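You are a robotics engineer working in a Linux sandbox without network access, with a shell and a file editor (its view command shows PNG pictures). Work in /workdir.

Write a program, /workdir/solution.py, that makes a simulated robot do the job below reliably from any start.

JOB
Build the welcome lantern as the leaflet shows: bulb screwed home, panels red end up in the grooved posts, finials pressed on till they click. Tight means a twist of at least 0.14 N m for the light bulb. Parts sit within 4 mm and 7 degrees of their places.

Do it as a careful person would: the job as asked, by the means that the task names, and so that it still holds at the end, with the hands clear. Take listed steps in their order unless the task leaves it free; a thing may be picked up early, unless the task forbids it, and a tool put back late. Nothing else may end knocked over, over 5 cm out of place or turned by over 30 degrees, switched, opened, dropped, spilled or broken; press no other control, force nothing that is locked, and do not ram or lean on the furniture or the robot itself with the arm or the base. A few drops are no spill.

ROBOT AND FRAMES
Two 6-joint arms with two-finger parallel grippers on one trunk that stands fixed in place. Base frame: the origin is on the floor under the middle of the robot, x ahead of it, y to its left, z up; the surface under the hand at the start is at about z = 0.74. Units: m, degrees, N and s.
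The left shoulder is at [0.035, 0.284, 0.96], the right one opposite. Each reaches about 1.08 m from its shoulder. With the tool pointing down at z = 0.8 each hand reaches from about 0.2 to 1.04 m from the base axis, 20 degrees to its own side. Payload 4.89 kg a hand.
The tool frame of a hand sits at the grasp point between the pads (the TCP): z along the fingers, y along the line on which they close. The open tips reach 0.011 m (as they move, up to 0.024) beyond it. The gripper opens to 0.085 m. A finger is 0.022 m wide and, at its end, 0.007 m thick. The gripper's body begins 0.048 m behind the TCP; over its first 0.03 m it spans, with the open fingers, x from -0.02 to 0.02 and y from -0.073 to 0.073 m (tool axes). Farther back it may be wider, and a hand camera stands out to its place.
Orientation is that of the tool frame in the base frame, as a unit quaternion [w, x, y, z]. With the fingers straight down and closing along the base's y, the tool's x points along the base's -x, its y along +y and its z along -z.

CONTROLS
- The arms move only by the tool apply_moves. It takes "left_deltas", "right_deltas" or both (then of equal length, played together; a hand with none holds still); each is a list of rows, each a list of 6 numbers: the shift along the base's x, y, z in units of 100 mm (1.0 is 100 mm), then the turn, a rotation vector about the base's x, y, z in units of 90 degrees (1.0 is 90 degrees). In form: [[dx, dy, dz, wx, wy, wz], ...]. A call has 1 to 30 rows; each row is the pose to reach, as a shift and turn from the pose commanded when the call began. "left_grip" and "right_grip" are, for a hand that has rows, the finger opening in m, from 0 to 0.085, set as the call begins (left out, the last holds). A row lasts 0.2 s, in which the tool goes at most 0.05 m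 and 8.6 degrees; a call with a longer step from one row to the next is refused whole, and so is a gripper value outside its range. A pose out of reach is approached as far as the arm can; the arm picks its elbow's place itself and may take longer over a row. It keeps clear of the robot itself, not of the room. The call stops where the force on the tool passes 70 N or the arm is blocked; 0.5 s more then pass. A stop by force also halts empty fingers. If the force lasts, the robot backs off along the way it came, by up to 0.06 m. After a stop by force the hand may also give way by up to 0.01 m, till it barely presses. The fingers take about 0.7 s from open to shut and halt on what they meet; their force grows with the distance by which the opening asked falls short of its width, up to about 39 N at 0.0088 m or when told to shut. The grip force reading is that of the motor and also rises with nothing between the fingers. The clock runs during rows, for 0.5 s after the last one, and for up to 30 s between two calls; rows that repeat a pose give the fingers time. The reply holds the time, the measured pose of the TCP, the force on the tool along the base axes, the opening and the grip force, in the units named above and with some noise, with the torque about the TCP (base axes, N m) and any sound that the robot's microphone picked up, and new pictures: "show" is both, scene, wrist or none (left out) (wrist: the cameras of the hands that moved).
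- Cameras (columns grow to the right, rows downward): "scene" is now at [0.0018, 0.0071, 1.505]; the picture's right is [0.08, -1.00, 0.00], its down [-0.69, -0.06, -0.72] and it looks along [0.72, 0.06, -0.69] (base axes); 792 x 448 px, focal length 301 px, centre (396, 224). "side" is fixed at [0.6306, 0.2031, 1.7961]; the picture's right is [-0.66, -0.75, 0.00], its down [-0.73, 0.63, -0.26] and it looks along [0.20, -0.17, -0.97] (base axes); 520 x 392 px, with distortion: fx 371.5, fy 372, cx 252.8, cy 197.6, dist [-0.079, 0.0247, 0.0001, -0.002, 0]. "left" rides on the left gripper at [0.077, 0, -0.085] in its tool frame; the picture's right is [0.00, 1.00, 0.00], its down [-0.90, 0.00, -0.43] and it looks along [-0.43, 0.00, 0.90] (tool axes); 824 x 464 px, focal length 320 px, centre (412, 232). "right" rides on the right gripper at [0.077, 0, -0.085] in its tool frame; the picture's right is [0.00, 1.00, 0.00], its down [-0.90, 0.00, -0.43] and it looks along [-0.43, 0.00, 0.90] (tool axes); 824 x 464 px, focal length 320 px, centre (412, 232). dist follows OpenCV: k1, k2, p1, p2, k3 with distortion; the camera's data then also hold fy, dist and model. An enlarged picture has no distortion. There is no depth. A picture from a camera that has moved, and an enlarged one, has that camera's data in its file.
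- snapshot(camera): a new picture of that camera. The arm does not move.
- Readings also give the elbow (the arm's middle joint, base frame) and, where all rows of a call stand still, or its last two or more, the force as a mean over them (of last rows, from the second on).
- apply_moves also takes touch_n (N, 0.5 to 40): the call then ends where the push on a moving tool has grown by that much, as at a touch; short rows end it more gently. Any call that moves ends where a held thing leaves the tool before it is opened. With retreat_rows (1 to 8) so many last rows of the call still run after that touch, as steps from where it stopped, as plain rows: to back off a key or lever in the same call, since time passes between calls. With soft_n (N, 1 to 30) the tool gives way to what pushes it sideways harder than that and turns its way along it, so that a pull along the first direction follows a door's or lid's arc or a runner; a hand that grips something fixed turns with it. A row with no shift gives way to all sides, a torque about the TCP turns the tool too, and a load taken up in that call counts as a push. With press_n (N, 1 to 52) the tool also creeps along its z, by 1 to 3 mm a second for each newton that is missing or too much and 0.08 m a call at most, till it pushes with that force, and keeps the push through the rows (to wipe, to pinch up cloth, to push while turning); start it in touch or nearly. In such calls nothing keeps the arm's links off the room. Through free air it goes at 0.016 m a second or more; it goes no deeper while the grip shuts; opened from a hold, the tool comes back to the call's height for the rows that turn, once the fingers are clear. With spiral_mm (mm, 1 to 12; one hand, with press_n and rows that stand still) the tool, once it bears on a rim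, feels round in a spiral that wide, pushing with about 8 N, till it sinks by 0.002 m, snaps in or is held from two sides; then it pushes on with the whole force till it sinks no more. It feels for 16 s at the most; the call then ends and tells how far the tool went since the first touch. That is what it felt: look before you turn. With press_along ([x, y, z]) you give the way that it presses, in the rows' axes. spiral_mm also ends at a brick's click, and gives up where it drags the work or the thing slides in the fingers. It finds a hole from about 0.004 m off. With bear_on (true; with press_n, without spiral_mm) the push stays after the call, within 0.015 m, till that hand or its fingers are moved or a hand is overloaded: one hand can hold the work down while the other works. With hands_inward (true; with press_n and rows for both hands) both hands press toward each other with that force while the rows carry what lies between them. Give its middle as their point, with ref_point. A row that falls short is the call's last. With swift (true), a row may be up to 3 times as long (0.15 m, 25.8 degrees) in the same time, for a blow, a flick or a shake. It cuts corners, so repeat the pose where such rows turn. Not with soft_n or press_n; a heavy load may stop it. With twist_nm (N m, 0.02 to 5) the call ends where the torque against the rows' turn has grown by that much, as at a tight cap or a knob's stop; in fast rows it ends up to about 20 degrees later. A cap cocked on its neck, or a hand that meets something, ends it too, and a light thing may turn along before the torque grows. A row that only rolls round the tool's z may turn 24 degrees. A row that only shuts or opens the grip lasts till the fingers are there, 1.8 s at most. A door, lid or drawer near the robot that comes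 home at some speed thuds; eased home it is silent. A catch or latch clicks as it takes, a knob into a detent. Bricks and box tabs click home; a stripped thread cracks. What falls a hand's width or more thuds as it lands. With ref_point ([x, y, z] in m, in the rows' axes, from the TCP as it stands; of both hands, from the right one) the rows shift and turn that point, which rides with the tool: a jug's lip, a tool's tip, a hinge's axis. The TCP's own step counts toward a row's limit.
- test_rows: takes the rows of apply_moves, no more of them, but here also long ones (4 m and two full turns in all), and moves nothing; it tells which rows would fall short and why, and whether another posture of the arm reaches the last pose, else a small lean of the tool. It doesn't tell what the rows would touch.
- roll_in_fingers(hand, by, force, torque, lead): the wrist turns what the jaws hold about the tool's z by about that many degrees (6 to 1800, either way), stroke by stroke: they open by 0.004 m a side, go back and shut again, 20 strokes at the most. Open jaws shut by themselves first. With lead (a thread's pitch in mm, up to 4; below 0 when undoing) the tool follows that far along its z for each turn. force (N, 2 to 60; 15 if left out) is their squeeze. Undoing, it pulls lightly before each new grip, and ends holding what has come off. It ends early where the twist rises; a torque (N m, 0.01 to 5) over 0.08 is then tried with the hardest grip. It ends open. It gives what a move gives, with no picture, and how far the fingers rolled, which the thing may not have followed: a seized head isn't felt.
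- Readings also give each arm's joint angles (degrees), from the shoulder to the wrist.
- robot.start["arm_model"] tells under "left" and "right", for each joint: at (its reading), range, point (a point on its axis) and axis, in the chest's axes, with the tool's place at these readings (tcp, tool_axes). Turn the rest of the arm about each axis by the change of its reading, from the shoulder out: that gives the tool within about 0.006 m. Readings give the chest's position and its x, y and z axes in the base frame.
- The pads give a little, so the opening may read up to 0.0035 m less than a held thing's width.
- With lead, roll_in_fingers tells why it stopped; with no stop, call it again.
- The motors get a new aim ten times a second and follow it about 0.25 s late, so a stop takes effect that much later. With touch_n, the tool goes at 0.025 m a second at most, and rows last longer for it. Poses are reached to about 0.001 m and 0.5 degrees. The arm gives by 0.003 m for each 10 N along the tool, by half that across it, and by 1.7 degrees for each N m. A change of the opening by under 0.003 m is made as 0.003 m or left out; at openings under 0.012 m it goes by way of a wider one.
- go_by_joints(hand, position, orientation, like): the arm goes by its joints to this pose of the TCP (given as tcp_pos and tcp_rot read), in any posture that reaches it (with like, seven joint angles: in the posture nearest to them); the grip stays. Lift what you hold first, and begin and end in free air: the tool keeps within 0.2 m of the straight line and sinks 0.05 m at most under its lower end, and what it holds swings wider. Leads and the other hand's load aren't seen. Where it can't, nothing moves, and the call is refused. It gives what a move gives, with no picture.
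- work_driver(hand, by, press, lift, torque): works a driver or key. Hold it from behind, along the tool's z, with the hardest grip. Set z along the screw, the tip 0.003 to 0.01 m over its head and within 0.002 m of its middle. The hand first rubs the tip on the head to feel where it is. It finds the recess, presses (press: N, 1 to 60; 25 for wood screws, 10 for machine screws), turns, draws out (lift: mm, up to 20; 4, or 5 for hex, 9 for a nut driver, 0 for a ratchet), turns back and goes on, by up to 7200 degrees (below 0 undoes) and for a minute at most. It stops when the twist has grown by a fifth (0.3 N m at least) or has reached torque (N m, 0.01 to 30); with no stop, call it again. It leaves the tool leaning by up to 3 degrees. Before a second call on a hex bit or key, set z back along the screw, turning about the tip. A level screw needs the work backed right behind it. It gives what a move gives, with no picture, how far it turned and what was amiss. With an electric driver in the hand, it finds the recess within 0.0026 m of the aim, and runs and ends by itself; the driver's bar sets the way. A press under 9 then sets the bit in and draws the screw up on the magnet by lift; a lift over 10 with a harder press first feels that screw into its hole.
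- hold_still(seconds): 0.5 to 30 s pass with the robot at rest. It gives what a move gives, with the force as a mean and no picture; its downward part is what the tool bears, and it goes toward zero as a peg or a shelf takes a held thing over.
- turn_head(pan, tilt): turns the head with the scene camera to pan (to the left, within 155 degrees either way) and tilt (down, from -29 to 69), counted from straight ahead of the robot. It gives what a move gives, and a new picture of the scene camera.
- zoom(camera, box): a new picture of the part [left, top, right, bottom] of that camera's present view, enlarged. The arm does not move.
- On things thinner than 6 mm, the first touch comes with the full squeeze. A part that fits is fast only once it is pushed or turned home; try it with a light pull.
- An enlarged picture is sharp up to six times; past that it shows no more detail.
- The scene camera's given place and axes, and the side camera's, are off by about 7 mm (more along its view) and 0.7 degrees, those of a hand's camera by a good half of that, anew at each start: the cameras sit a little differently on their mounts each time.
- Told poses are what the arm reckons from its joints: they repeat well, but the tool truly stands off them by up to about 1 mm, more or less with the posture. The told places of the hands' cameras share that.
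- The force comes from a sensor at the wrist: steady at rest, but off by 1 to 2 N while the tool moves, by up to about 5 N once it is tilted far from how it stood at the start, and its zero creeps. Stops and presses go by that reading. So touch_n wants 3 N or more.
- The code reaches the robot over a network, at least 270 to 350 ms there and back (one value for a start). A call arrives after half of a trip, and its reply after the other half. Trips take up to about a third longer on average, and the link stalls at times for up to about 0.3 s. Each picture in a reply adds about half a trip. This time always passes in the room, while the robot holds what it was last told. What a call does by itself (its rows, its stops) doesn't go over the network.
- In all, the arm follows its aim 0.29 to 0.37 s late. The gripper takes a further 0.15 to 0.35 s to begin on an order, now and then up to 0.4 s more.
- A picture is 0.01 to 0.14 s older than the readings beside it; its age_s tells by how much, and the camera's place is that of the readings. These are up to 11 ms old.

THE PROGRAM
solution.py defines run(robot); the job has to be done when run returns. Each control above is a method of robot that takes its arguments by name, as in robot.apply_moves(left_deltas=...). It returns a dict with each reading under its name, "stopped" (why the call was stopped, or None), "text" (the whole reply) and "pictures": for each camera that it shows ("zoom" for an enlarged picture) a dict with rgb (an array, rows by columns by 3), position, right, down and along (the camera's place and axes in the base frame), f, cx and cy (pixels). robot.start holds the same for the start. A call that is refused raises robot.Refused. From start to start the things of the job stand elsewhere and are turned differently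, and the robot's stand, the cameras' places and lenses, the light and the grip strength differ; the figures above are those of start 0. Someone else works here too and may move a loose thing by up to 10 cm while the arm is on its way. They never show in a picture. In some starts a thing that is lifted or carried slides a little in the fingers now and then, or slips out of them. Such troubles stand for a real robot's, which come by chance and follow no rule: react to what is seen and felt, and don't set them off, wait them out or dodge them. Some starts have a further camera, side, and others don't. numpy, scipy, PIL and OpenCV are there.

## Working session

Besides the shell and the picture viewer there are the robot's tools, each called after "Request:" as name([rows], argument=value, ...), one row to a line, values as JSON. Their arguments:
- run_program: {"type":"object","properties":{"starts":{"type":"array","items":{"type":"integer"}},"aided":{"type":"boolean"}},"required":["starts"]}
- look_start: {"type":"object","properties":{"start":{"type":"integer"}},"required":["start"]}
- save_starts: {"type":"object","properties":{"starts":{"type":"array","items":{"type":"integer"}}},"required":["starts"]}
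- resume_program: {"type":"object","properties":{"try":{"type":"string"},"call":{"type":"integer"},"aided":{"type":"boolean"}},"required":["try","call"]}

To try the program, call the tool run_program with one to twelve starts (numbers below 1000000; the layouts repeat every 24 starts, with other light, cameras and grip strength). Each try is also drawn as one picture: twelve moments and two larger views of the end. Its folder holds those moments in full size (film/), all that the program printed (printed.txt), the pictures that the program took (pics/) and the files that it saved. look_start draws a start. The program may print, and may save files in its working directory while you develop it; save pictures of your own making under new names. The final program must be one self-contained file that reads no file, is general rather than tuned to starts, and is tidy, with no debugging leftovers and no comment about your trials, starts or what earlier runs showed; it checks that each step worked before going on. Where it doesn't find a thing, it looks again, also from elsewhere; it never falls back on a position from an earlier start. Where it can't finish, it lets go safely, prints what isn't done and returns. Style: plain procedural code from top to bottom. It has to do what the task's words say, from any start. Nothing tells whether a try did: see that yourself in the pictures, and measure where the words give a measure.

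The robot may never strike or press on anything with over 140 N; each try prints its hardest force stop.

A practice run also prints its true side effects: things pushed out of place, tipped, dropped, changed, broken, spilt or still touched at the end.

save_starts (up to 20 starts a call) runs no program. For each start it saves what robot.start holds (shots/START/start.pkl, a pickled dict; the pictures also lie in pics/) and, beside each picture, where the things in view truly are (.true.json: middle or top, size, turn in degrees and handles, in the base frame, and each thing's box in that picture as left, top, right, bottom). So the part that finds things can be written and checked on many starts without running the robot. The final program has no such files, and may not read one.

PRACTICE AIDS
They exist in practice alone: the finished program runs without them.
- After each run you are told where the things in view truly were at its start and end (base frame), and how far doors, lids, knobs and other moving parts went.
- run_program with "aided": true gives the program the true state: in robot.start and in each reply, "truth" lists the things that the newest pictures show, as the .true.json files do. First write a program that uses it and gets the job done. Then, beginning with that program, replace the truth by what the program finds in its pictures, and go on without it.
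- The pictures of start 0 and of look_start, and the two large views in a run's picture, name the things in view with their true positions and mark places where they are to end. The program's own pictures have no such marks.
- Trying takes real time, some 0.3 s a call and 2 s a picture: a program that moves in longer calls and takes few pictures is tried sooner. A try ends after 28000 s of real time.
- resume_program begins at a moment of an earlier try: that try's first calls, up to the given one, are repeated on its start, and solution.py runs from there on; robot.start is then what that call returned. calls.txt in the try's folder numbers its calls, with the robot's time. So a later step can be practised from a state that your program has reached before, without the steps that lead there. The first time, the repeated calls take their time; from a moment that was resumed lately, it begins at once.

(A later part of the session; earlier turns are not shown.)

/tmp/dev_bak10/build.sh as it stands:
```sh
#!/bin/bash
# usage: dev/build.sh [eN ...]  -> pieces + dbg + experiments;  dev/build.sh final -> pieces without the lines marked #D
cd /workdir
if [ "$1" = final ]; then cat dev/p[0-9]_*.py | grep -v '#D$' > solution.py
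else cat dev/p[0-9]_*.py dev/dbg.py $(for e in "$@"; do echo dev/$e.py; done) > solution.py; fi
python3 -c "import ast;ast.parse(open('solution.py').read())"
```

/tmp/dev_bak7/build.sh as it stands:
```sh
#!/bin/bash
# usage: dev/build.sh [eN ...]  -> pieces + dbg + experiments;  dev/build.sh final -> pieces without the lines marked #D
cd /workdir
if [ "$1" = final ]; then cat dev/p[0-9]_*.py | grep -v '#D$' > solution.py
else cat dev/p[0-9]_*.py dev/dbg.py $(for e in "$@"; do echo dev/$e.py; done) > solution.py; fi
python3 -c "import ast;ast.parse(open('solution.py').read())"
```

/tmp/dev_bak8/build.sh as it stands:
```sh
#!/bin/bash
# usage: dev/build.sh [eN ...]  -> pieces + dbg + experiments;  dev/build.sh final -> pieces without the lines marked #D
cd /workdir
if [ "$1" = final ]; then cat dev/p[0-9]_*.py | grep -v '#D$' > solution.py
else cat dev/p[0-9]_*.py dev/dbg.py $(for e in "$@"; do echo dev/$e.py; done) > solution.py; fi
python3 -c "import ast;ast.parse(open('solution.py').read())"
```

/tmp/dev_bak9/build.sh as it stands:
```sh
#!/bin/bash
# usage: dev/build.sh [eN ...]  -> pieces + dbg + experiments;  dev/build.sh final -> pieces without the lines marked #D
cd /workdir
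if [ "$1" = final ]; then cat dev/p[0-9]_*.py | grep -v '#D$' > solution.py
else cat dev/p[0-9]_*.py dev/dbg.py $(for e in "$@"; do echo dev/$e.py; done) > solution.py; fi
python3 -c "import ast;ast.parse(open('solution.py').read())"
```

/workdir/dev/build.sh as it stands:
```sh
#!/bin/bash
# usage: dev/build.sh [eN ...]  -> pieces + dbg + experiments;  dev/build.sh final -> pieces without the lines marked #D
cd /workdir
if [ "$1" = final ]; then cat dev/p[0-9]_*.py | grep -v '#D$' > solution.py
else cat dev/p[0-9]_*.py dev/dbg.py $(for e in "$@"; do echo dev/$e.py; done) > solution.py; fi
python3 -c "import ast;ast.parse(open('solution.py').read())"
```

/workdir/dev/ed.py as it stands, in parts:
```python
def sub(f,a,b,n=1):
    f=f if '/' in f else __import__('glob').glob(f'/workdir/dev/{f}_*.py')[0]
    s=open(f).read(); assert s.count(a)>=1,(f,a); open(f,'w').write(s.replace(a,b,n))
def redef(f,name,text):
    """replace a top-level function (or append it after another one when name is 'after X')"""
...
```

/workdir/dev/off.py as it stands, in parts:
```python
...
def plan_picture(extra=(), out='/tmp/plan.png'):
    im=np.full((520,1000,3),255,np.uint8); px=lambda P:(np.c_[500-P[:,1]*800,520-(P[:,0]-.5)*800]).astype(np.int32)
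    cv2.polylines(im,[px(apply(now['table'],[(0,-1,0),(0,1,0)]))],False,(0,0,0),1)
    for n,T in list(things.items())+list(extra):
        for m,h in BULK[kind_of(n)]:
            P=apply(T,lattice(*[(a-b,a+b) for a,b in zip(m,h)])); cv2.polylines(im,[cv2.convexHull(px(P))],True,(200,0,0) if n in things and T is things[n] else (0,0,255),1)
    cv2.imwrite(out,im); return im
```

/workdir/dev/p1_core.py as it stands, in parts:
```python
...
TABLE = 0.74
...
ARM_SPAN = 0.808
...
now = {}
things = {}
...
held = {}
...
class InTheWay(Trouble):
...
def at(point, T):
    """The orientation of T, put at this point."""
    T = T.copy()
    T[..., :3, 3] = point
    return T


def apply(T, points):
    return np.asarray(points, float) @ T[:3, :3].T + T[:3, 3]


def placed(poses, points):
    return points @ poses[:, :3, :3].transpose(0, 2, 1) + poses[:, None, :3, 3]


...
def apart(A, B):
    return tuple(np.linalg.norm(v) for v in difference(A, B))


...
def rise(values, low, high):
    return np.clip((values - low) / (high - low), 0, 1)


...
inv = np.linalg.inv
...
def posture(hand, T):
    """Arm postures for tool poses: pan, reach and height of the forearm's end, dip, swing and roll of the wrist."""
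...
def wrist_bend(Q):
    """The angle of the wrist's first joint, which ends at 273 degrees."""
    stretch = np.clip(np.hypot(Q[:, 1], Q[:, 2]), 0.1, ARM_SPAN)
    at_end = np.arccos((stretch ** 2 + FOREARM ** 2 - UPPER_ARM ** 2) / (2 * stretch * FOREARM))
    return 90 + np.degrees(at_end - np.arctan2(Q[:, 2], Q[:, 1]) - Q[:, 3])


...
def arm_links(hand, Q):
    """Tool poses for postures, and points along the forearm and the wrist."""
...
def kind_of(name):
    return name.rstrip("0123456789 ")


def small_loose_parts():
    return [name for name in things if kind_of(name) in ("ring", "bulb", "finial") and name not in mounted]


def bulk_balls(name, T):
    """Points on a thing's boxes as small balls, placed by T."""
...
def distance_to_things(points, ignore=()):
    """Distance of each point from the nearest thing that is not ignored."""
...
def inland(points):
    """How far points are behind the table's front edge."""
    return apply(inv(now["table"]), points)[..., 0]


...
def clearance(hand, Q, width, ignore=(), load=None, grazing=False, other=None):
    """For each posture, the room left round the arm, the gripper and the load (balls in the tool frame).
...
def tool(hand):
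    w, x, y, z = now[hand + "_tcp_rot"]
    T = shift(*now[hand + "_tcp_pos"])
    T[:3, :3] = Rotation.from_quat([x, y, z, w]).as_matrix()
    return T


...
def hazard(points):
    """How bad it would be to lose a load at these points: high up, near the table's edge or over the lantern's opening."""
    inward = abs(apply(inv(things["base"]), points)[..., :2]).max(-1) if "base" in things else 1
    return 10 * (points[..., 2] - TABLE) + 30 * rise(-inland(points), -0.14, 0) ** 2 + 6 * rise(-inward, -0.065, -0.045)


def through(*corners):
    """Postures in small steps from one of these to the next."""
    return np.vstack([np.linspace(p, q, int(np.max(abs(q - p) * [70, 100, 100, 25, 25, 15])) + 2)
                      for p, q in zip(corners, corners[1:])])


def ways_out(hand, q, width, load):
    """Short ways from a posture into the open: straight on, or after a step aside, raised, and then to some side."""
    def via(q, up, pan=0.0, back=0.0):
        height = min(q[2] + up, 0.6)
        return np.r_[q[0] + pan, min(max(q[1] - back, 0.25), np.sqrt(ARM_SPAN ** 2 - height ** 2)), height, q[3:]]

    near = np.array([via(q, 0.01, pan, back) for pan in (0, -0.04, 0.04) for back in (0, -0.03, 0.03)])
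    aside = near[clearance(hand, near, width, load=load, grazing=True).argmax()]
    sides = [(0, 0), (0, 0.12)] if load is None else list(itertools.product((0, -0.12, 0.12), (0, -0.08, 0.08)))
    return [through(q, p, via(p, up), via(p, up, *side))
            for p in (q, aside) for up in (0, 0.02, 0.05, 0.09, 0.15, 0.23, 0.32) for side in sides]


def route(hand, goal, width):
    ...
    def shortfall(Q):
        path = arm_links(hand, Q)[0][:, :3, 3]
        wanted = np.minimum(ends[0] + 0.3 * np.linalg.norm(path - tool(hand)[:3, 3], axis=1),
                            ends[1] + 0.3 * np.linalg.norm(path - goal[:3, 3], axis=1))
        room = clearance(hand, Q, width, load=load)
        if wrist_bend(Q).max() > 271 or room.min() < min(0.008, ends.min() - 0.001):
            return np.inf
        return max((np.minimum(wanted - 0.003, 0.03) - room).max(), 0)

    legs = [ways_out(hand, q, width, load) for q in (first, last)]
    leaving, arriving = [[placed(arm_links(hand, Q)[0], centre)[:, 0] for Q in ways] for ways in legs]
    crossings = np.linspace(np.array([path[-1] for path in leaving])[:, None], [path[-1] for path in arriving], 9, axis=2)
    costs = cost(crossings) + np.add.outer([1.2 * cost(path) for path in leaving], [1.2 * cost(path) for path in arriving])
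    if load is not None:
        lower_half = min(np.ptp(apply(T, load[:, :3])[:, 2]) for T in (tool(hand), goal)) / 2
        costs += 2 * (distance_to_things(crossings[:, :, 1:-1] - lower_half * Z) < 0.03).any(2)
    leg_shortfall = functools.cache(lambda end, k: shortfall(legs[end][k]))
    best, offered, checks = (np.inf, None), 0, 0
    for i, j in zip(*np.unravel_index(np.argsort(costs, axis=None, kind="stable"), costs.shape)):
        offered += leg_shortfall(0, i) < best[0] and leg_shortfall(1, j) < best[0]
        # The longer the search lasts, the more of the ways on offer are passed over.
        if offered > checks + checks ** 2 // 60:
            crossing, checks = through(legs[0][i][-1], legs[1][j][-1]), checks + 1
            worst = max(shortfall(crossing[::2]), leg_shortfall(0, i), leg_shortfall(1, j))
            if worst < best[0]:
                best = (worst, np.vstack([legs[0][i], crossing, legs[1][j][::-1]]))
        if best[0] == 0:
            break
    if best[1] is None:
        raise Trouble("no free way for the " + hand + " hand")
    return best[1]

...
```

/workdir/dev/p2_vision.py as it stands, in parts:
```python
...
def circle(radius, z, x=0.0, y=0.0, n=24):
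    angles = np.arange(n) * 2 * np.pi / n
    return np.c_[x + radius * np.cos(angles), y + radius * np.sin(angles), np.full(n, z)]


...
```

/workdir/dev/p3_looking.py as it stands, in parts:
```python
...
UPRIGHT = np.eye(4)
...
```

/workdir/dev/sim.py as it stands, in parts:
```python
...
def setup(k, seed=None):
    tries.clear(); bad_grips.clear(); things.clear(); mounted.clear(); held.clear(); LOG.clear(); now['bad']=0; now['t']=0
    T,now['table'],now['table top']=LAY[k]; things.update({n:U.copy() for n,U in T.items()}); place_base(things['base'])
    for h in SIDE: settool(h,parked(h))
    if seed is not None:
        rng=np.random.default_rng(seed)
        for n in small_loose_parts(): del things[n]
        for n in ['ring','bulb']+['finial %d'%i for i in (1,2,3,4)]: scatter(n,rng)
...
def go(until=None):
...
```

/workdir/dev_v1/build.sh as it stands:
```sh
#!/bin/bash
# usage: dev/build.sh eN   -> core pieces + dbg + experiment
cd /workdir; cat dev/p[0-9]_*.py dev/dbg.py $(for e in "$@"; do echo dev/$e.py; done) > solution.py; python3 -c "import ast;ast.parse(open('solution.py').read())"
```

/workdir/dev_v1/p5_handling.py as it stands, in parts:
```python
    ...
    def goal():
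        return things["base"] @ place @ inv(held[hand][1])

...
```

```bash
cd /workdir && dev/build.sh final; grep -h "^DROP" runs/064_*/log.txt | sort | python3 -c "
import sys,re,numpy as np
for l in sys.stdin:
    t=np.array(eval(l[l.index('[['):])) if '[[' in l else np.zeros((0,3))
    print(l[5:l.index(' [')], ' '.join('(%d,%d)'%tuple(p[:2]*100) + ('v' if p[2]<0 else '') for p in t))
"; grep -h TROUBLE runs/064_*/log.txt | sort | uniq -c
```

```text
0.02 0 (-4,1) (-4,1)
0.02 0 (0,0) (0,0)
0.02 0 (-3,2) (-3,2)
0.02 0 (2,-1) (2,-1) (2,-1)
0.02 0 (-2,0) (-2,0)
0.02 0 (8,-4) (8,-4)
0.02 0 (-3,2) (-3,2)
0.02 0 (-8,1) (-8,1)
0.02 0 (3,-3) (3,-3)
0.02 0 (2,-2) (1,-2) (1,-2)
0.02 0 (-2,2) (-2,1) (-2,1)
0.02 0 (1,0) (1,0)
0.02 0 (-1,0) (-1,0)
0.02 0 (0,-1) (0,-1)
0.02 0 (4,-4) (3,-4) (3,-4)
0.02 0 (5,2) (5,2)
0.02 0 (-4,3) (-4,3) (-4,3)
0.02 0 (-2,1) (-2,1)
0.02 0 (5,3) (5,3)
0.02 0 (0,1) (0,1)
0.05 0 (-14,6) (-14,7) (-14,6) (-14,6)
0.05 0 (-8,3) (-8,3)
0.05 0 (5,0) (5,0)
0.05 0 (-1,-2) (-1,-2) (-1,-2)
0.05 0 (-12,0) (-12,0)
0.05 0 (5,-4) (5,-3) (5,-3)
0.05 0 (17,-5) (17,-4) (17,-4)
0.05 0 (14,0) (14,0)
0.05 0 (-12,-3) (-12,-3) (-12,-3)
0.05 0 (-9,2) (-9,3) (-9,3)
0.05 0 (-3,5) (-3,5) (-3,5)
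0.05 0 (-2,6) (-2,6)
0.05 0 (-12,-5) (-12,-5)
0.05 0 (6,-4) (6,-4)
0.05 0 (11,-4) (11,-4) (11,-4) (11,-4)
0.05 0 (-11,-5) (-12,-5) (-12,-5) (-12,-5)
0.1 0 (-19,4) (23,12) (23,13) (23,13) (23,13) (23,13)
0.1 0 (11,0) (11,0)
0.1 0 (-6,0) (-6,0) (-6,0) (-6,0)
0.1 0 (18,-5) (19,-5) (19,-5) (19,-5)
0.1 0 (17,-13) (18,-14) (18,-14)
0.1 0 (29,2) (29,2) (29,2)
0.1 0 (-12,2) (-12,2)
0.1 0 (20,-17) (20,-18) (20,-18)
0.1 0 (-17,12) (-18,13) (-18,13)
0.1 0 (15,-23) (4,-12) (5,-13) (5,-13)
0.1 0 (-2,-3) (-2,-3)
0.1 0 (8,-4) (8,-4) (8,-4)
0.1 1 (-5,4) (-5,4)
0.1 1 (18,29) (17,29) (17,29) (17,29)
0.2 1 (5,5) (5,5) (5,5)
0.2 1 (-55,12) (-68,-5) (-68,-7) (-68,-7)
0.2 1 (7,18) (9,17) (9,17) (9,17) (9,17)
0.2 1 (-14,-21) (-15,-21) (-14,-21) (-14,-21)
0.2 1 (18,20) (14,20) (14,20)
0.2 1 (1,5) (1,5)
0.2 1 (0,-10) (0,-10)
0.2 1 (2,16) (2,15) (2,15) (2,15)
0.2 1 (-13,-5) (-13,-4) (-13,-4)
0.2 1 (13,-22) (15,-31) (17,-32) (17,-32) (17,-32)
0.2 1 (3,5) (3,5) (3,5)
0.2 1 (19,-36) (-10,-1) (-8,0) (-7,0) (-7,0)
0.2 1 (12,6) (12,3) (13,2) (13,2)
0.2 1 (14,-40) (17,-44) (17,-46) (17,-46)
0.2 1 (2,40) (1,41) (1,41) (1,41)
0.2 1 (-84,-19) (-95,-21) (-95,-21) (-95,-21)
0.2 1 (15,1) (15,1)
0.2 1 (1,-34) (-1,2) (-1,2)
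0.2 1 (2,-35) (1,-16) (0,-13) (0,-13)
      2 TROUBLE the fingers did not close on the finial
     12 TROUBLE the finial is not where it was seen
      3 TROUBLE the finial slipped out of the fingers
```

```bash
cd /workdir; cat dev/par.sh; cat > dev/t71.py <<'E'
# record every loaded route request of the planning sim -> /tmp/routes_K.pkl
import sys; args=sys.argv[1:]; sys.argv=sys.argv[:1]
exec(open('/workdir/dev/sim.py').read())
import copy
_route=route; REC=[]
def route(hand,goal,width):
    if hand in held: REC.append(copy.deepcopy(dict(hand=hand,goal=goal,width=width,things=things,mounted=mounted,held=held,now={k:v for k,v in now.items() if k!='table top'})))
    return _route(hand,goal,width)
for a in args:
    k,seed=(list(map(int,a.split(':')))+[None])[:2]
    t0=time.time(); REC.clear(); setup(k,seed); out=go(); pickle.dump(REC,open(f'/tmp/routes_{k}.pkl','wb'))
    print(a,out or 'ok',len(REC),'%.0fs'%(time.time()-t0),flush=True)
E
python3 -c "
import pickle; print(list(pickle.load(open('/workdir/dev/layouts.pkl','rb')).keys()) if isinstance(pickle.load(open('/workdir/dev/layouts.pkl','rb')),dict) else len(pickle.load(open('/workdir/dev/layouts.pkl','rb'))))"
```

```text
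#!/bin/bash
# usage: dev/par.sh script.py args...  (splits args over two processes)
s=$1; shift; a=(); b=(); i=0
for x in "$@"; do if (( i % 2 )); then b+=($x); else a+=($x); fi; i=$((i+1)); done
export OMP_NUM_THREADS=1
python3 $s "${a[@]}" > /tmp/a.txt 2>&1 & python3 $s "${b[@]}" > /tmp/b.txt 2>&1; wait; cat /tmp/a.txt /tmp/b.txt
[0, 1, 2, 3, 4, 5, 6, 7, 8, 9, 10, 11]
```

```bash
cd /workdir && cp -r dev /tmp/dev_bak11 && timeout 570 dev/par.sh dev/t71.py 0 1 2 3 4 5 6 7 8 9 10 11
```

```text
0 ok 18 17s
2 ok 18 16s
4 ok 18 17s
6 ok 20 20s
8 ok 18 16s
10 ok 17 15s
1 ok 19 20s
3 ok 19 17s
5 ok 17 15s
7 ok 18 15s
9 ok 18 17s
11 ok 18 18s
```

```bash
cd /workdir && cat > dev/t72.py <<'E'
# risk of the recorded carries under the present route planner
import sys; args=sys.argv[1:]; sys.argv=sys.argv[:1]
exec(open('/workdir/dev/off.py').read())
import time
def fatal(kind,p,h):
    top={'finial':min(.04+2.8*h,.45),'bulb':min(.08+2.8*h,.45),'ring':min(.03+2*h,.4),'post':.09+.8*h,'panel':.07+.4*h}.get(kind,.03)
    if kind=='finial' and 'frame' in mounted and abs(apply(inv(things['base']),p)[:2]).max()<.045: return 1.
    R=np.linspace(.02,1,25)*top; D=circle(1,0,n=36)
    P=p*[1,1,0]+(TABLE+.01)*Z+R[None,:,None]*D[:,None]
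    g=distance_to_things(P,small_loose_parts())<.005
    g&=~np.logical_and.accumulate(g,1)
    off=(inland(P)<0)&~np.logical_or.accumulate(g,1)
    return off[:,4:].mean()
tot=collections.defaultdict(list); im=None; t0=time.time()
for k in range(12):
    for r in pickle.load(open(f'/tmp/routes_{k}.pkl','rb')):
        for n in('things','mounted','held'): globals()[n].clear(); globals()[n].update(r[n])
        now.update(r['now']); hand=r['hand']; name,grip=held[hand]; kind=kind_of(name)
        if args and kind not in args: continue
        t1=time.time()
        try: Q=route(hand,r['goal'],r['width'])
        except Trouble as e: print(k,name,e); continue
        t1=time.time()-t1
        T=arm_links(hand,Q)[0]; load=placed(T,bulk_balls(name,grip)[:,:3]); c=load.mean(1); h=load[...,2].min(1)-TABLE
        step=.02 if kind in("base","bulb","finial") else .036
        dt=np.array([max(apart(A,B)[0]/step,apart(A,B)[1]/7.5)*.2 for A,B in zip(T,T[1:])]); f=np.array([fatal(kind,p,x) for p,x in zip(c[1:],h[1:])])
        aside=kind in('finial','bulb','ring') and h[-1]<.03
        tot[kind+' aside'*int(aside)].append((dt.sum(),(dt*f).sum(),t1))
        if args:
            if im is None: im=np.full((900,1000,3),255,np.uint8); im[:520]=plan_picture()
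            for p,q,x,hh in zip(c,c[1:],f,h):
                col=(int(255*(1-min(x*4,1))),0,int(255*min(x*4,1)))
                cv2.line(im,(int(500-p[1]*800),int(520-(p[0]-.5)*800)),(int(500-q[1]*800),int(520-(q[0]-.5)*800)),col,1)
                cv2.line(im,(int(500-p[1]*800),int(890-(p[2]-.74)*800)),(int(500-q[1]*800),int(890-(q[2]-.74)*800)),col,1)
for kind,v in tot.items():
    v=np.array(v); print('%-13s n %2d  time %.1f s  risk*s %.3f  mean P %.3f  plan %.2f s (max %.1f)'%(kind,len(v),v[:,0].mean(),v[:,1].mean(),(v[:,1]/v[:,0]).mean(),v[:,2].mean(),v[:,2].max()))
if im is not None: cv2.imwrite('/tmp/m.png',im)
E
python3 dev/t72.py; python3 dev/t72.py finial
```

```text
base          n 12  time 1.7 s  risk*s 0.000  mean P 0.000  plan 0.19 s (max 0.2)
ring          n 12  time 2.0 s  risk*s 0.066  mean P 0.030  plan 0.22 s (max 0.3)
bulb aside    n  6  time 5.8 s  risk*s 0.300  mean P 0.055  plan 0.22 s (max 0.3)
bulb          n 12  time 5.6 s  risk*s 0.298  mean P 0.053  plan 0.31 s (max 0.5)
post          n 48  time 3.8 s  risk*s 0.071  mean P 0.014  plan 0.24 s (max 0.8)
panel         n 48  time 2.9 s  risk*s 0.014  mean P 0.004  plan 0.27 s (max 0.5)
frame         n 12  time 2.9 s  risk*s 0.000  mean P 0.000  plan 0.47 s (max 0.6)
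finial        n 48  time 5.6 s  risk*s 0.839  mean P 0.140  plan 0.29 s (max 0.6)
finial aside  n 17  time 4.2 s  risk*s 0.211  mean P 0.043  plan 0.23 s (max 0.5)
ring aside    n  3  time 1.9 s  risk*s 0.015  mean P 0.006  plan 0.21 s (max 0.2)
finial        n 48  time 5.6 s  risk*s 0.839  mean P 0.140  plan 0.28 s (max 0.6)
finial aside  n 17  time 4.2 s  risk*s 0.211  mean P 0.043  plan 0.22 s (max 0.4)
```

View /tmp/m.png

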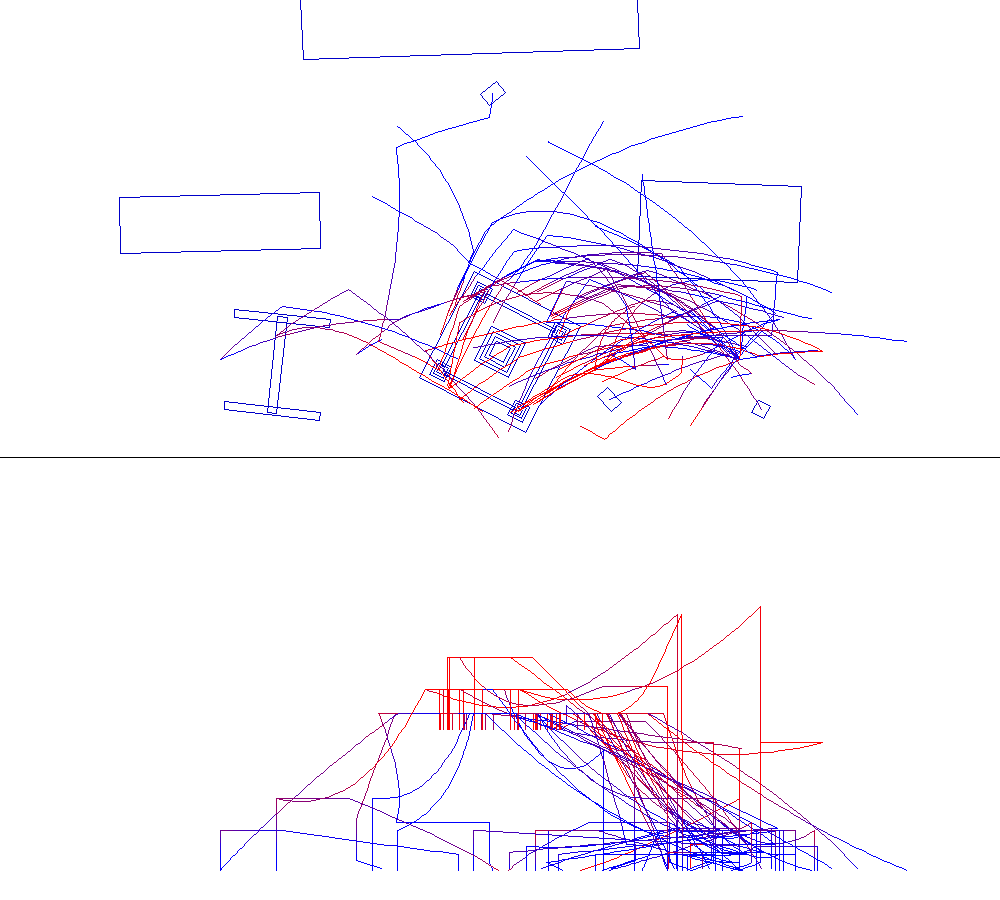

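```bash
cd /workdir && cat dev/ed.py && python3 - <<'E'
exec(open('/workdir/dev/ed.py').read())
redef('p1','hazard','''def hazard(points):
    """How bad it would be to lose a load at these points: high up, over the lantern's opening, or near the table's edge.

    A part tumbles up to three times as far as it has fallen, unless the lantern stands in its way.
    """
    height, base = points[..., 2] - TABLE, things.get("base", UPRIGHT)
    inward, aside = abs(apply(inv(base), points)[..., :2]).max(-1), points - base[:3, 3]
    screened = rise(inward, 0.07, 0.085) * rise(aside[..., 0] / (abs(aside[..., 1]) + 0.04), -0.3, 2)
    overshoot = rise(-inland(points) / np.clip(3 * height, 0.05, 0.45), -1, 0)
    return 10 * height + 40 * overshoot ** 2 * (1 - screened) + 60 * rise(-inward, -0.058, -0.04)
''')
E
python3 dev/t72.py
```

```text
def sub(f,a,b,n=1):
    f=f if '/' in f else __import__('glob').glob(f'/workdir/dev/{f}_*.py')[0]
    s=open(f).read(); assert s.count(a)>=1,(f,a); open(f,'w').write(s.replace(a,b,n))
def redef(f,name,text):
    """replace a top-level function (or append it after another one when name is 'after X')"""
    import re
    f=__import__('glob').glob(f'/workdir/dev/{f}_*.py')[0]; s=open(f).read()
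    after=name.startswith('after '); name=name.split()[-1]
    m=re.search(r'^def '+name+r'\(.*?(?=\n\n\n|\Z)',s,re.S|re.M); assert m,name
    new=(m.group(0).rstrip('\n')+'\n\n\n' if after else '')+text.strip('\n')
    rest=s[m.end():]
    if not text.strip(): rest=rest[3:]
    open(f,'w').write(s[:m.start()]+new+(rest or '\n'))
base          n 12  time 1.7 s  risk*s 0.000  mean P 0.000  plan 0.20 s (max 0.2)
ring          n 12  time 2.4 s  risk*s 0.051  mean P 0.020  plan 0.29 s (max 0.4)
bulb aside    n  6  time 6.5 s  risk*s 0.353  mean P 0.052  plan 0.58 s (max 1.1)
bulb          n 12  time 5.8 s  risk*s 0.250  mean P 0.043  plan 0.38 s (max 0.6)
post          n 48  time 4.1 s  risk*s 0.070  mean P 0.014  plan 0.28 s (max 0.9)
panel         n 48  time 3.3 s  risk*s 0.022  mean P 0.006  plan 0.29 s (max 0.6)
frame         n 12  time 3.3 s  risk*s 0.000  mean P 0.000  plan 0.58 s (max 0.7)
finial        n 48  time 6.2 s  risk*s 0.696  mean P 0.114  plan 0.34 s (max 1.1)
finial aside  n 17  time 4.4 s  risk*s 0.162  mean P 0.032  plan 0.26 s (max 0.5)
ring aside    n  3  time 2.0 s  risk*s 0.011  mean P 0.004  plan 0.22 s (max 0.2)
```

```bash
cd /workdir && python3 - <<'E'
exec(open('/workdir/dev/ed.py').read())
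redef('p1','ways_out','''def ways_out(hand, q, width, load, drop):
    """Short ways from a posture into the open: straight on, or after a step aside, raised, and then to some side.

    Where the other end of the way lies lower by a drop, a load may then also sink by that much.
    """
    def via(q, up, pan=0.0, back=0.0):
        height = min(q[2] + up, 0.6)
        return np.r_[q[0] + pan, min(max(q[1] - back, 0.25), np.sqrt(ARM_SPAN ** 2 - height ** 2)), height, q[3:]]

    near = np.array([via(q, 0.01, pan, back) for pan in (0, -0.04, 0.04) for back in (0, -0.03, 0.03)])
    aside = near[clearance(hand, near, width, load=load, grazing=True).argmax()]
    sides = [(0, 0), (0, 0.12)] if load is None else list(itertools.product((0, -0.12, 0.12), (0, -0.08, 0.08)))
    ways = [through(q, p, via(p, up), via(p, up, *side))
            for p in (q, aside) for up in (0, 0.02, 0.05, 0.09, 0.15, 0.23, 0.32) for side in sides]
    if load is not None and drop > 0.1:
        ways += [through(q, via(q, 0.015), via(q, 0.015, pan, back), via(q, 0.04 - drop, 1.3 * pan, 1.3 * back))
                 for far in (0.08, 0.13, 0.2) for pan, back, _ in circle(far, 0, n=12) * (1.5, 1, 0)]
    return ways
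''')
sub('p1','legs = [ways_out(hand, q, width, load) for q in (first, last)]','climb = goal[2, 3] - tool(hand)[2, 3]\n    legs = [ways_out(hand, q, width, load, drop) for q, drop in ((first, -climb), (last, climb))]')
E
python3 dev/t72.py finial
```

```text
finial        n 48  time 6.6 s  risk*s 0.667  mean P 0.103  plan 0.45 s (max 1.4)
finial aside  n 17  time 4.4 s  risk*s 0.162  mean P 0.032  plan 0.27 s (max 0.5)
```

View /tmp/m.png

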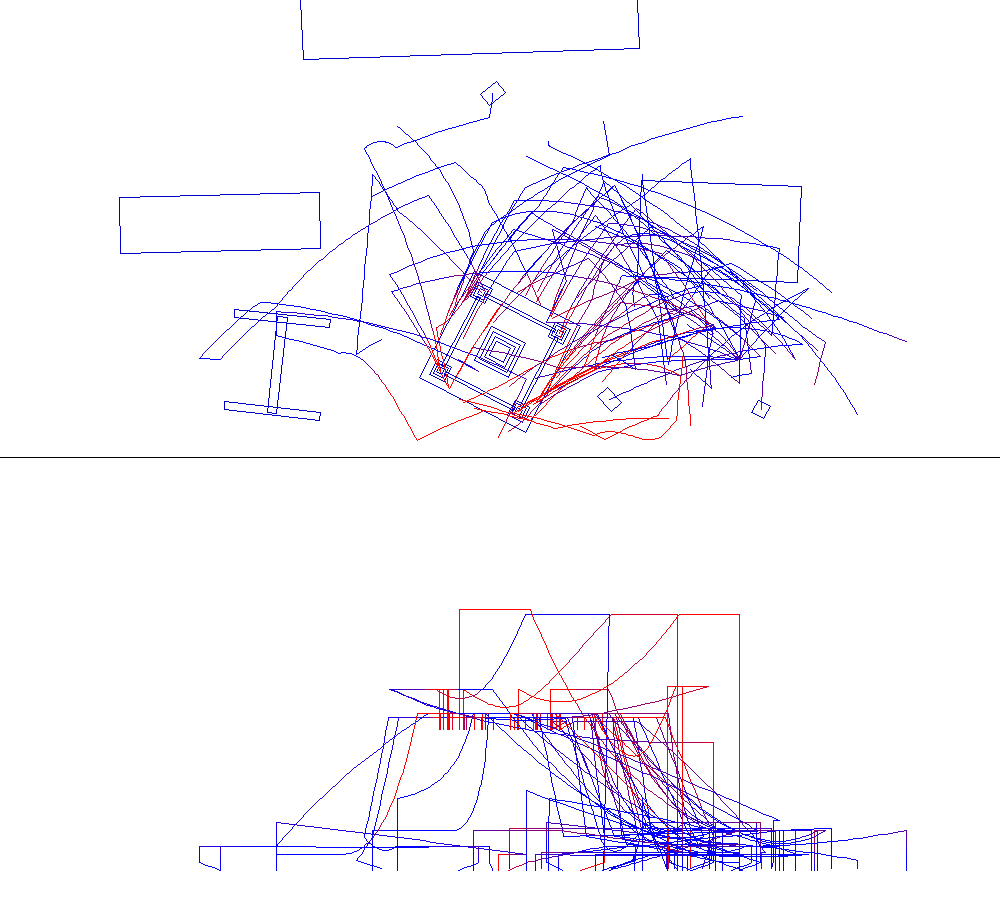

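```bash
cd /workdir && python3 - <<'E'
exec(open('/workdir/dev/ed.py').read())
redef('p1','after through','''def straightened(hand, Q):
    """These postures, altered so that the TCP keeps to a straight line while the wrist turns."""
    T = arm_links(hand, Q)[0]
    return posture(hand, at(np.linspace(T[0, :3, 3], T[-1, :3, 3], len(T)), T))
''')
sub('p1','''            worst = max(shortfall(crossing[::2])''','''            crossing = crossing if load is None else straightened(hand, crossing)
            worst = max(shortfall(crossing[::2])''')
sub('p1','''        if wrist_bend(Q).max() > 271 or room''','''        if wrist_bend(Q).max() > 271 or np.hypot(Q[:, 1], Q[:, 2]).max() > ARM_SPAN + 0.006:
            return np.inf
        if room''')
E
python3 dev/t72.py finial
```

```text
finial        n 48  time 6.6 s  risk*s 0.605  mean P 0.096  plan 0.35 s (max 0.7)
finial aside  n 17  time 4.4 s  risk*s 0.175  mean P 0.034  plan 0.23 s (max 0.4)
```

View /tmp/m.png

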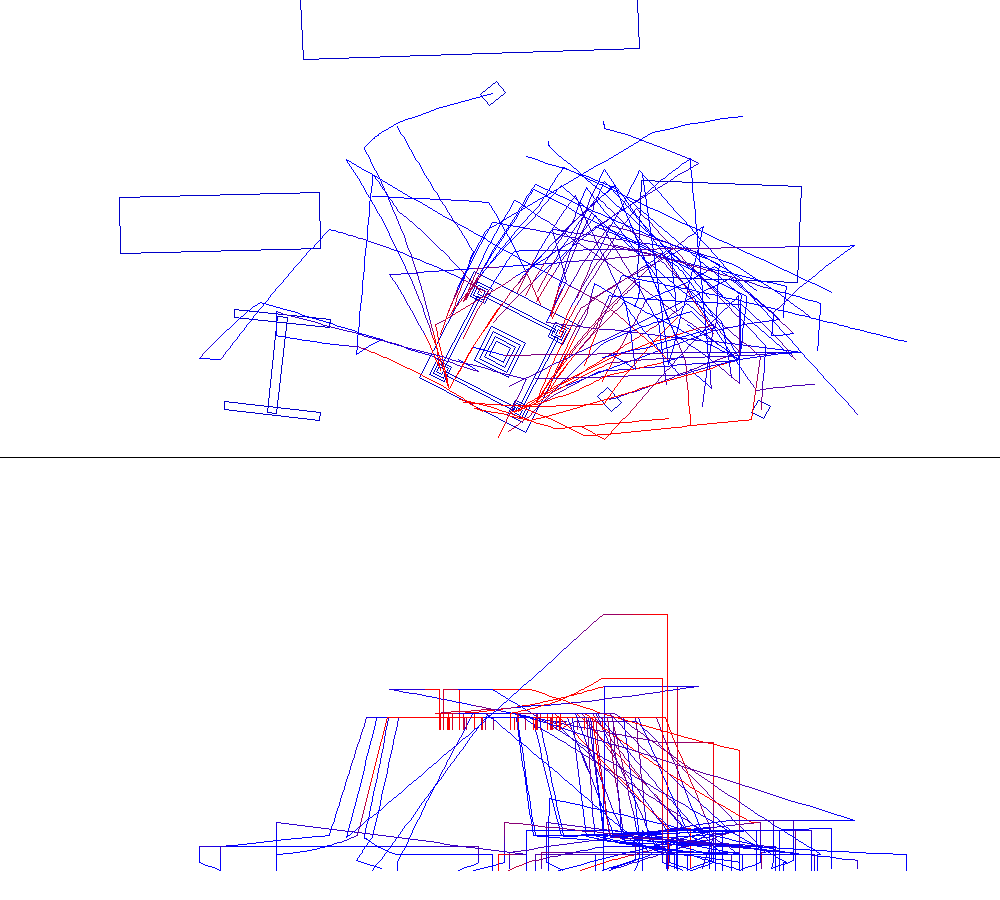

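```bash
cd /workdir && python3 dev/t72.py; sed -n '/^def hazard/,/^def park(/p' dev/p1_core.py
```

```text
base          n 12  time 1.7 s  risk*s 0.000  mean P 0.000  plan 0.20 s (max 0.2)
ring          n 12  time 2.3 s  risk*s 0.049  mean P 0.020  plan 0.29 s (max 0.4)
bulb aside    n  6  time 6.0 s  risk*s 0.229  mean P 0.040  plan 0.30 s (max 0.4)
bulb          n 12  time 5.3 s  risk*s 0.168  mean P 0.033  plan 0.26 s (max 0.3)
post          n 48  time 4.1 s  risk*s 0.072  mean P 0.014  plan 0.26 s (max 0.7)
panel         n 48  time 3.3 s  risk*s 0.020  mean P 0.005  plan 0.37 s (max 0.7)
frame         n 12  time 3.1 s  risk*s 0.000  mean P 0.000  plan 0.68 s (max 0.9)
finial        n 48  time 6.6 s  risk*s 0.605  mean P 0.096  plan 0.37 s (max 0.8)
finial aside  n 17  time 4.4 s  risk*s 0.175  mean P 0.034  plan 0.24 s (max 0.4)
ring aside    n  3  time 2.1 s  risk*s 0.011  mean P 0.004  plan 0.21 s (max 0.2)
def hazard(points):
    """How bad it would be to lose a load at these points: high up, over the lantern's opening, or near the table's edge.

    A part tumbles up to three times as far as it has fallen, unless the lantern stands in its way.
    """
    height, base = points[..., 2] - TABLE, things.get("base", UPRIGHT)
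    inward, aside = abs(apply(inv(base), points)[..., :2]).max(-1), points - base[:3, 3]
    screened = rise(inward, 0.07, 0.085) * rise(aside[..., 0] / (abs(aside[..., 1]) + 0.04), -0.3, 2)
    overshoot = rise(-inland(points) / np.clip(3 * height, 0.05, 0.45), -1, 0)
    return 10 * height + 40 * overshoot ** 2 * (1 - screened) + 60 * rise(-inward, -0.058, -0.04)


def through(*corners):
    """Postures in small steps from one of these to the next."""
    return np.vstack([np.linspace(p, q, int(np.max(abs(q - p) * [70, 100, 100, 25, 25, 15])) + 2)
                      for p, q in zip(corners, corners[1:])])


def straightened(hand, Q):
    """These postures, altered so that the TCP keeps to a straight line while the wrist turns."""
    T = arm_links(hand, Q)[0]
    return posture(hand, at(np.linspace(T[0, :3, 3], T[-1, :3, 3], len(T)), T))


def ways_out(hand, q, width, load, drop):
    """Short ways from a posture into the open: straight on, or after a step aside, raised, and then to some side.

    Where the other end of the way lies lower by a drop, a load may then also sink by that much.
    """
    def via(q, up, pan=0.0, back=0.0):
        height = min(q[2] + up, 0.6)
        return np.r_[q[0] + pan, min(max(q[1] - back, 0.25), np.sqrt(ARM_SPAN ** 2 - height ** 2)), height, q[3:]]

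    near = np.array([via(q, 0.01, pan, back) for pan in (0, -0.04, 0.04) for back in (0, -0.03, 0.03)])
    aside = near[clearance(hand, near, width, load=load, grazing=True).argmax()]
    sides = [(0, 0), (0, 0.12)] if load is None else list(itertools.product((0, -0.12, 0.12), (0, -0.08, 0.08)))
    ways = [through(q, p, via(p, up), via(p, up, *side))
            for p in (q, aside) for up in (0, 0.02, 0.05, 0.09, 0.15, 0.23, 0.32) for side in sides]
    if load is not None and drop > 0.1:
        ways += [through(q, via(q, 0.015), via(q, 0.015, pan, back), via(q, 0.04 - drop, 1.3 * pan, 1.3 * back))
                 for far in (0.08, 0.13, 0.2) for pan, back, _ in circle(far, 0, n=12) * (1.5, 1, 0)]
    return ways


def route(hand, goal, width):
    """Postures along a short free way to the goal; with a load, along the one with the least hazard."""
    first, last = posture(hand, tool(hand))[0], posture(hand, goal)[0]
    load = bulk_balls(*held[hand]) if hand in held else None
    ends = clearance(hand, np.array([first, last]), width, load=load)
    centre = np.zeros((1, 3)) if load is None else load[:, :3].mean(0, keepdims=True)

    def cost(path):
        weights = 1 if load is None else 1 + hazard(path[..., 1:, :])
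        return (np.linalg.norm(np.diff(path, axis=-2), axis=-1) * weights).sum(-1)

    def shortfall(Q):
        path = arm_links(hand, Q)[0][:, :3, 3]
        wanted = np.minimum(ends[0] + 0.3 * np.linalg.norm(path - tool(hand)[:3, 3], axis=1),
                            ends[1] + 0.3 * np.linalg.norm(path - goal[:3, 3], axis=1))
        room = clearance(hand, Q, width, load=load)
        if wrist_bend(Q).max() > 271 or np.hypot(Q[:, 1], Q[:, 2]).max() > ARM_SPAN + 0.006:
            return np.inf
        if room.min() < min(0.008, ends.min() - 0.001):
            return np.inf
        return max((np.minimum(wanted - 0.003, 0.03) - room).max(), 0)

    climb = goal[2, 3] - tool(hand)[2, 3]
    legs = [ways_out(hand, q, width, load, drop) for q, drop in ((first, -climb), (last, climb))]
    leaving, arriving = [[placed(arm_links(hand, Q)[0], centre)[:, 0] for Q in ways] for ways in legs]
    crossings = np.linspace(np.array([path[-1] for path in leaving])[:, None], [path[-1] for path in arriving], 9, axis=2)
    costs = cost(crossings) + np.add.outer([1.2 * cost(path) for path in leaving], [1.2 * cost(path) for path in arriving])
    if load is not None:
        lower_half = min(np.ptp(apply(T, load[:, :3])[:, 2]) for T in (tool(hand), goal)) / 2
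        costs += 2 * (distance_to_things(crossings[:, :, 1:-1] - lower_half * Z) < 0.03).any(2)
    leg_shortfall = functools.cache(lambda end, k: shortfall(legs[end][k]))
    best, offered, checks = (np.inf, None), 0, 0
    for i, j in zip(*np.unravel_index(np.argsort(costs, axis=None, kind="stable"), costs.shape)):
        offered += leg_shortfall(0, i) < best[0] and leg_shortfall(1, j) < best[0]
        # The longer the search lasts, the more of the ways on offer are passed over.
        if offered > checks + checks ** 2 // 60:
            crossing, checks = through(legs[0][i][-1], legs[1][j][-1]), checks + 1
            crossing = crossing if load is None else straightened(hand, crossing)
            worst = max(shortfall(crossing[::2]), leg_shortfall(0, i), leg_shortfall(1, j))
            if worst < best[0]:
                best = (worst, np.vstack([legs[0][i], crossing, legs[1][j][::-1]]))
        if best[0] == 0:
            break
    if best[1] is None:
        raise Trouble("no free way for the " + hand + " hand")
    return best[1]


def travel(hand, goal, grip=None):
    """Takes the hand through free air to a pose; more slowly with a load that is heavy, or would roll far if it fell."""
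    step = 0.02 if hand in held and kind_of(held[hand][0]) in ("base", "bulb", "finial") else 0.036
    if not within_reach(posture(hand, goal), ARM_SPAN + 0.005)[0]:
        raise Trouble("a pose is out of reach")
    poses = np.concatenate([[tool(hand)], arm_links(hand, route(hand, goal, max(opening(hand), grip or 0)))[0]])
    pieces = [difference(A, B) for A, B in zip(poses, poses[1:])]
    clock = np.cumsum([0] + [max(np.linalg.norm(d) / step, np.linalg.norm(w) / 7.5, 1e-6) for d, w in pieces])
    ease = [0.3, 0.9] if clock[-1] > 2 else []
    times = np.linspace(sum(ease[1:]), clock[-1] - sum(ease[1:]), int(clock[-1] - 2 * sum(ease[1:])) + 2)[1:]
    rows = []
    for t in ease + list(times) + [clock[-1] - e for e in ease[:1]]:
        k = min(np.searchsorted(clock, t, side="right"), len(pieces)) - 1
        part = (t - clock[k]) / (clock[k + 1] - clock[k])
        rows.append(at(poses[k][:3, 3] + pieces[k][0] * part, turn(pieces[k][1], part) @ poses[k]))
    stopped = play(hand, rows + [goal] * 2, grip)
    distance, angle = apart(tool(hand), goal)
    if stopped:
        raise Trouble(f"the {hand} hand did not arrive: {stopped}")
    if distance > 0.008 or angle > 3:
        if distance < 0.06 and apart(goal, parked(hand))[0] > 0.1:
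            barred.append(posture(hand, goal)[0])
        raise Trouble(f"the {hand} hand fell short of its goal")


def park(hand):
```

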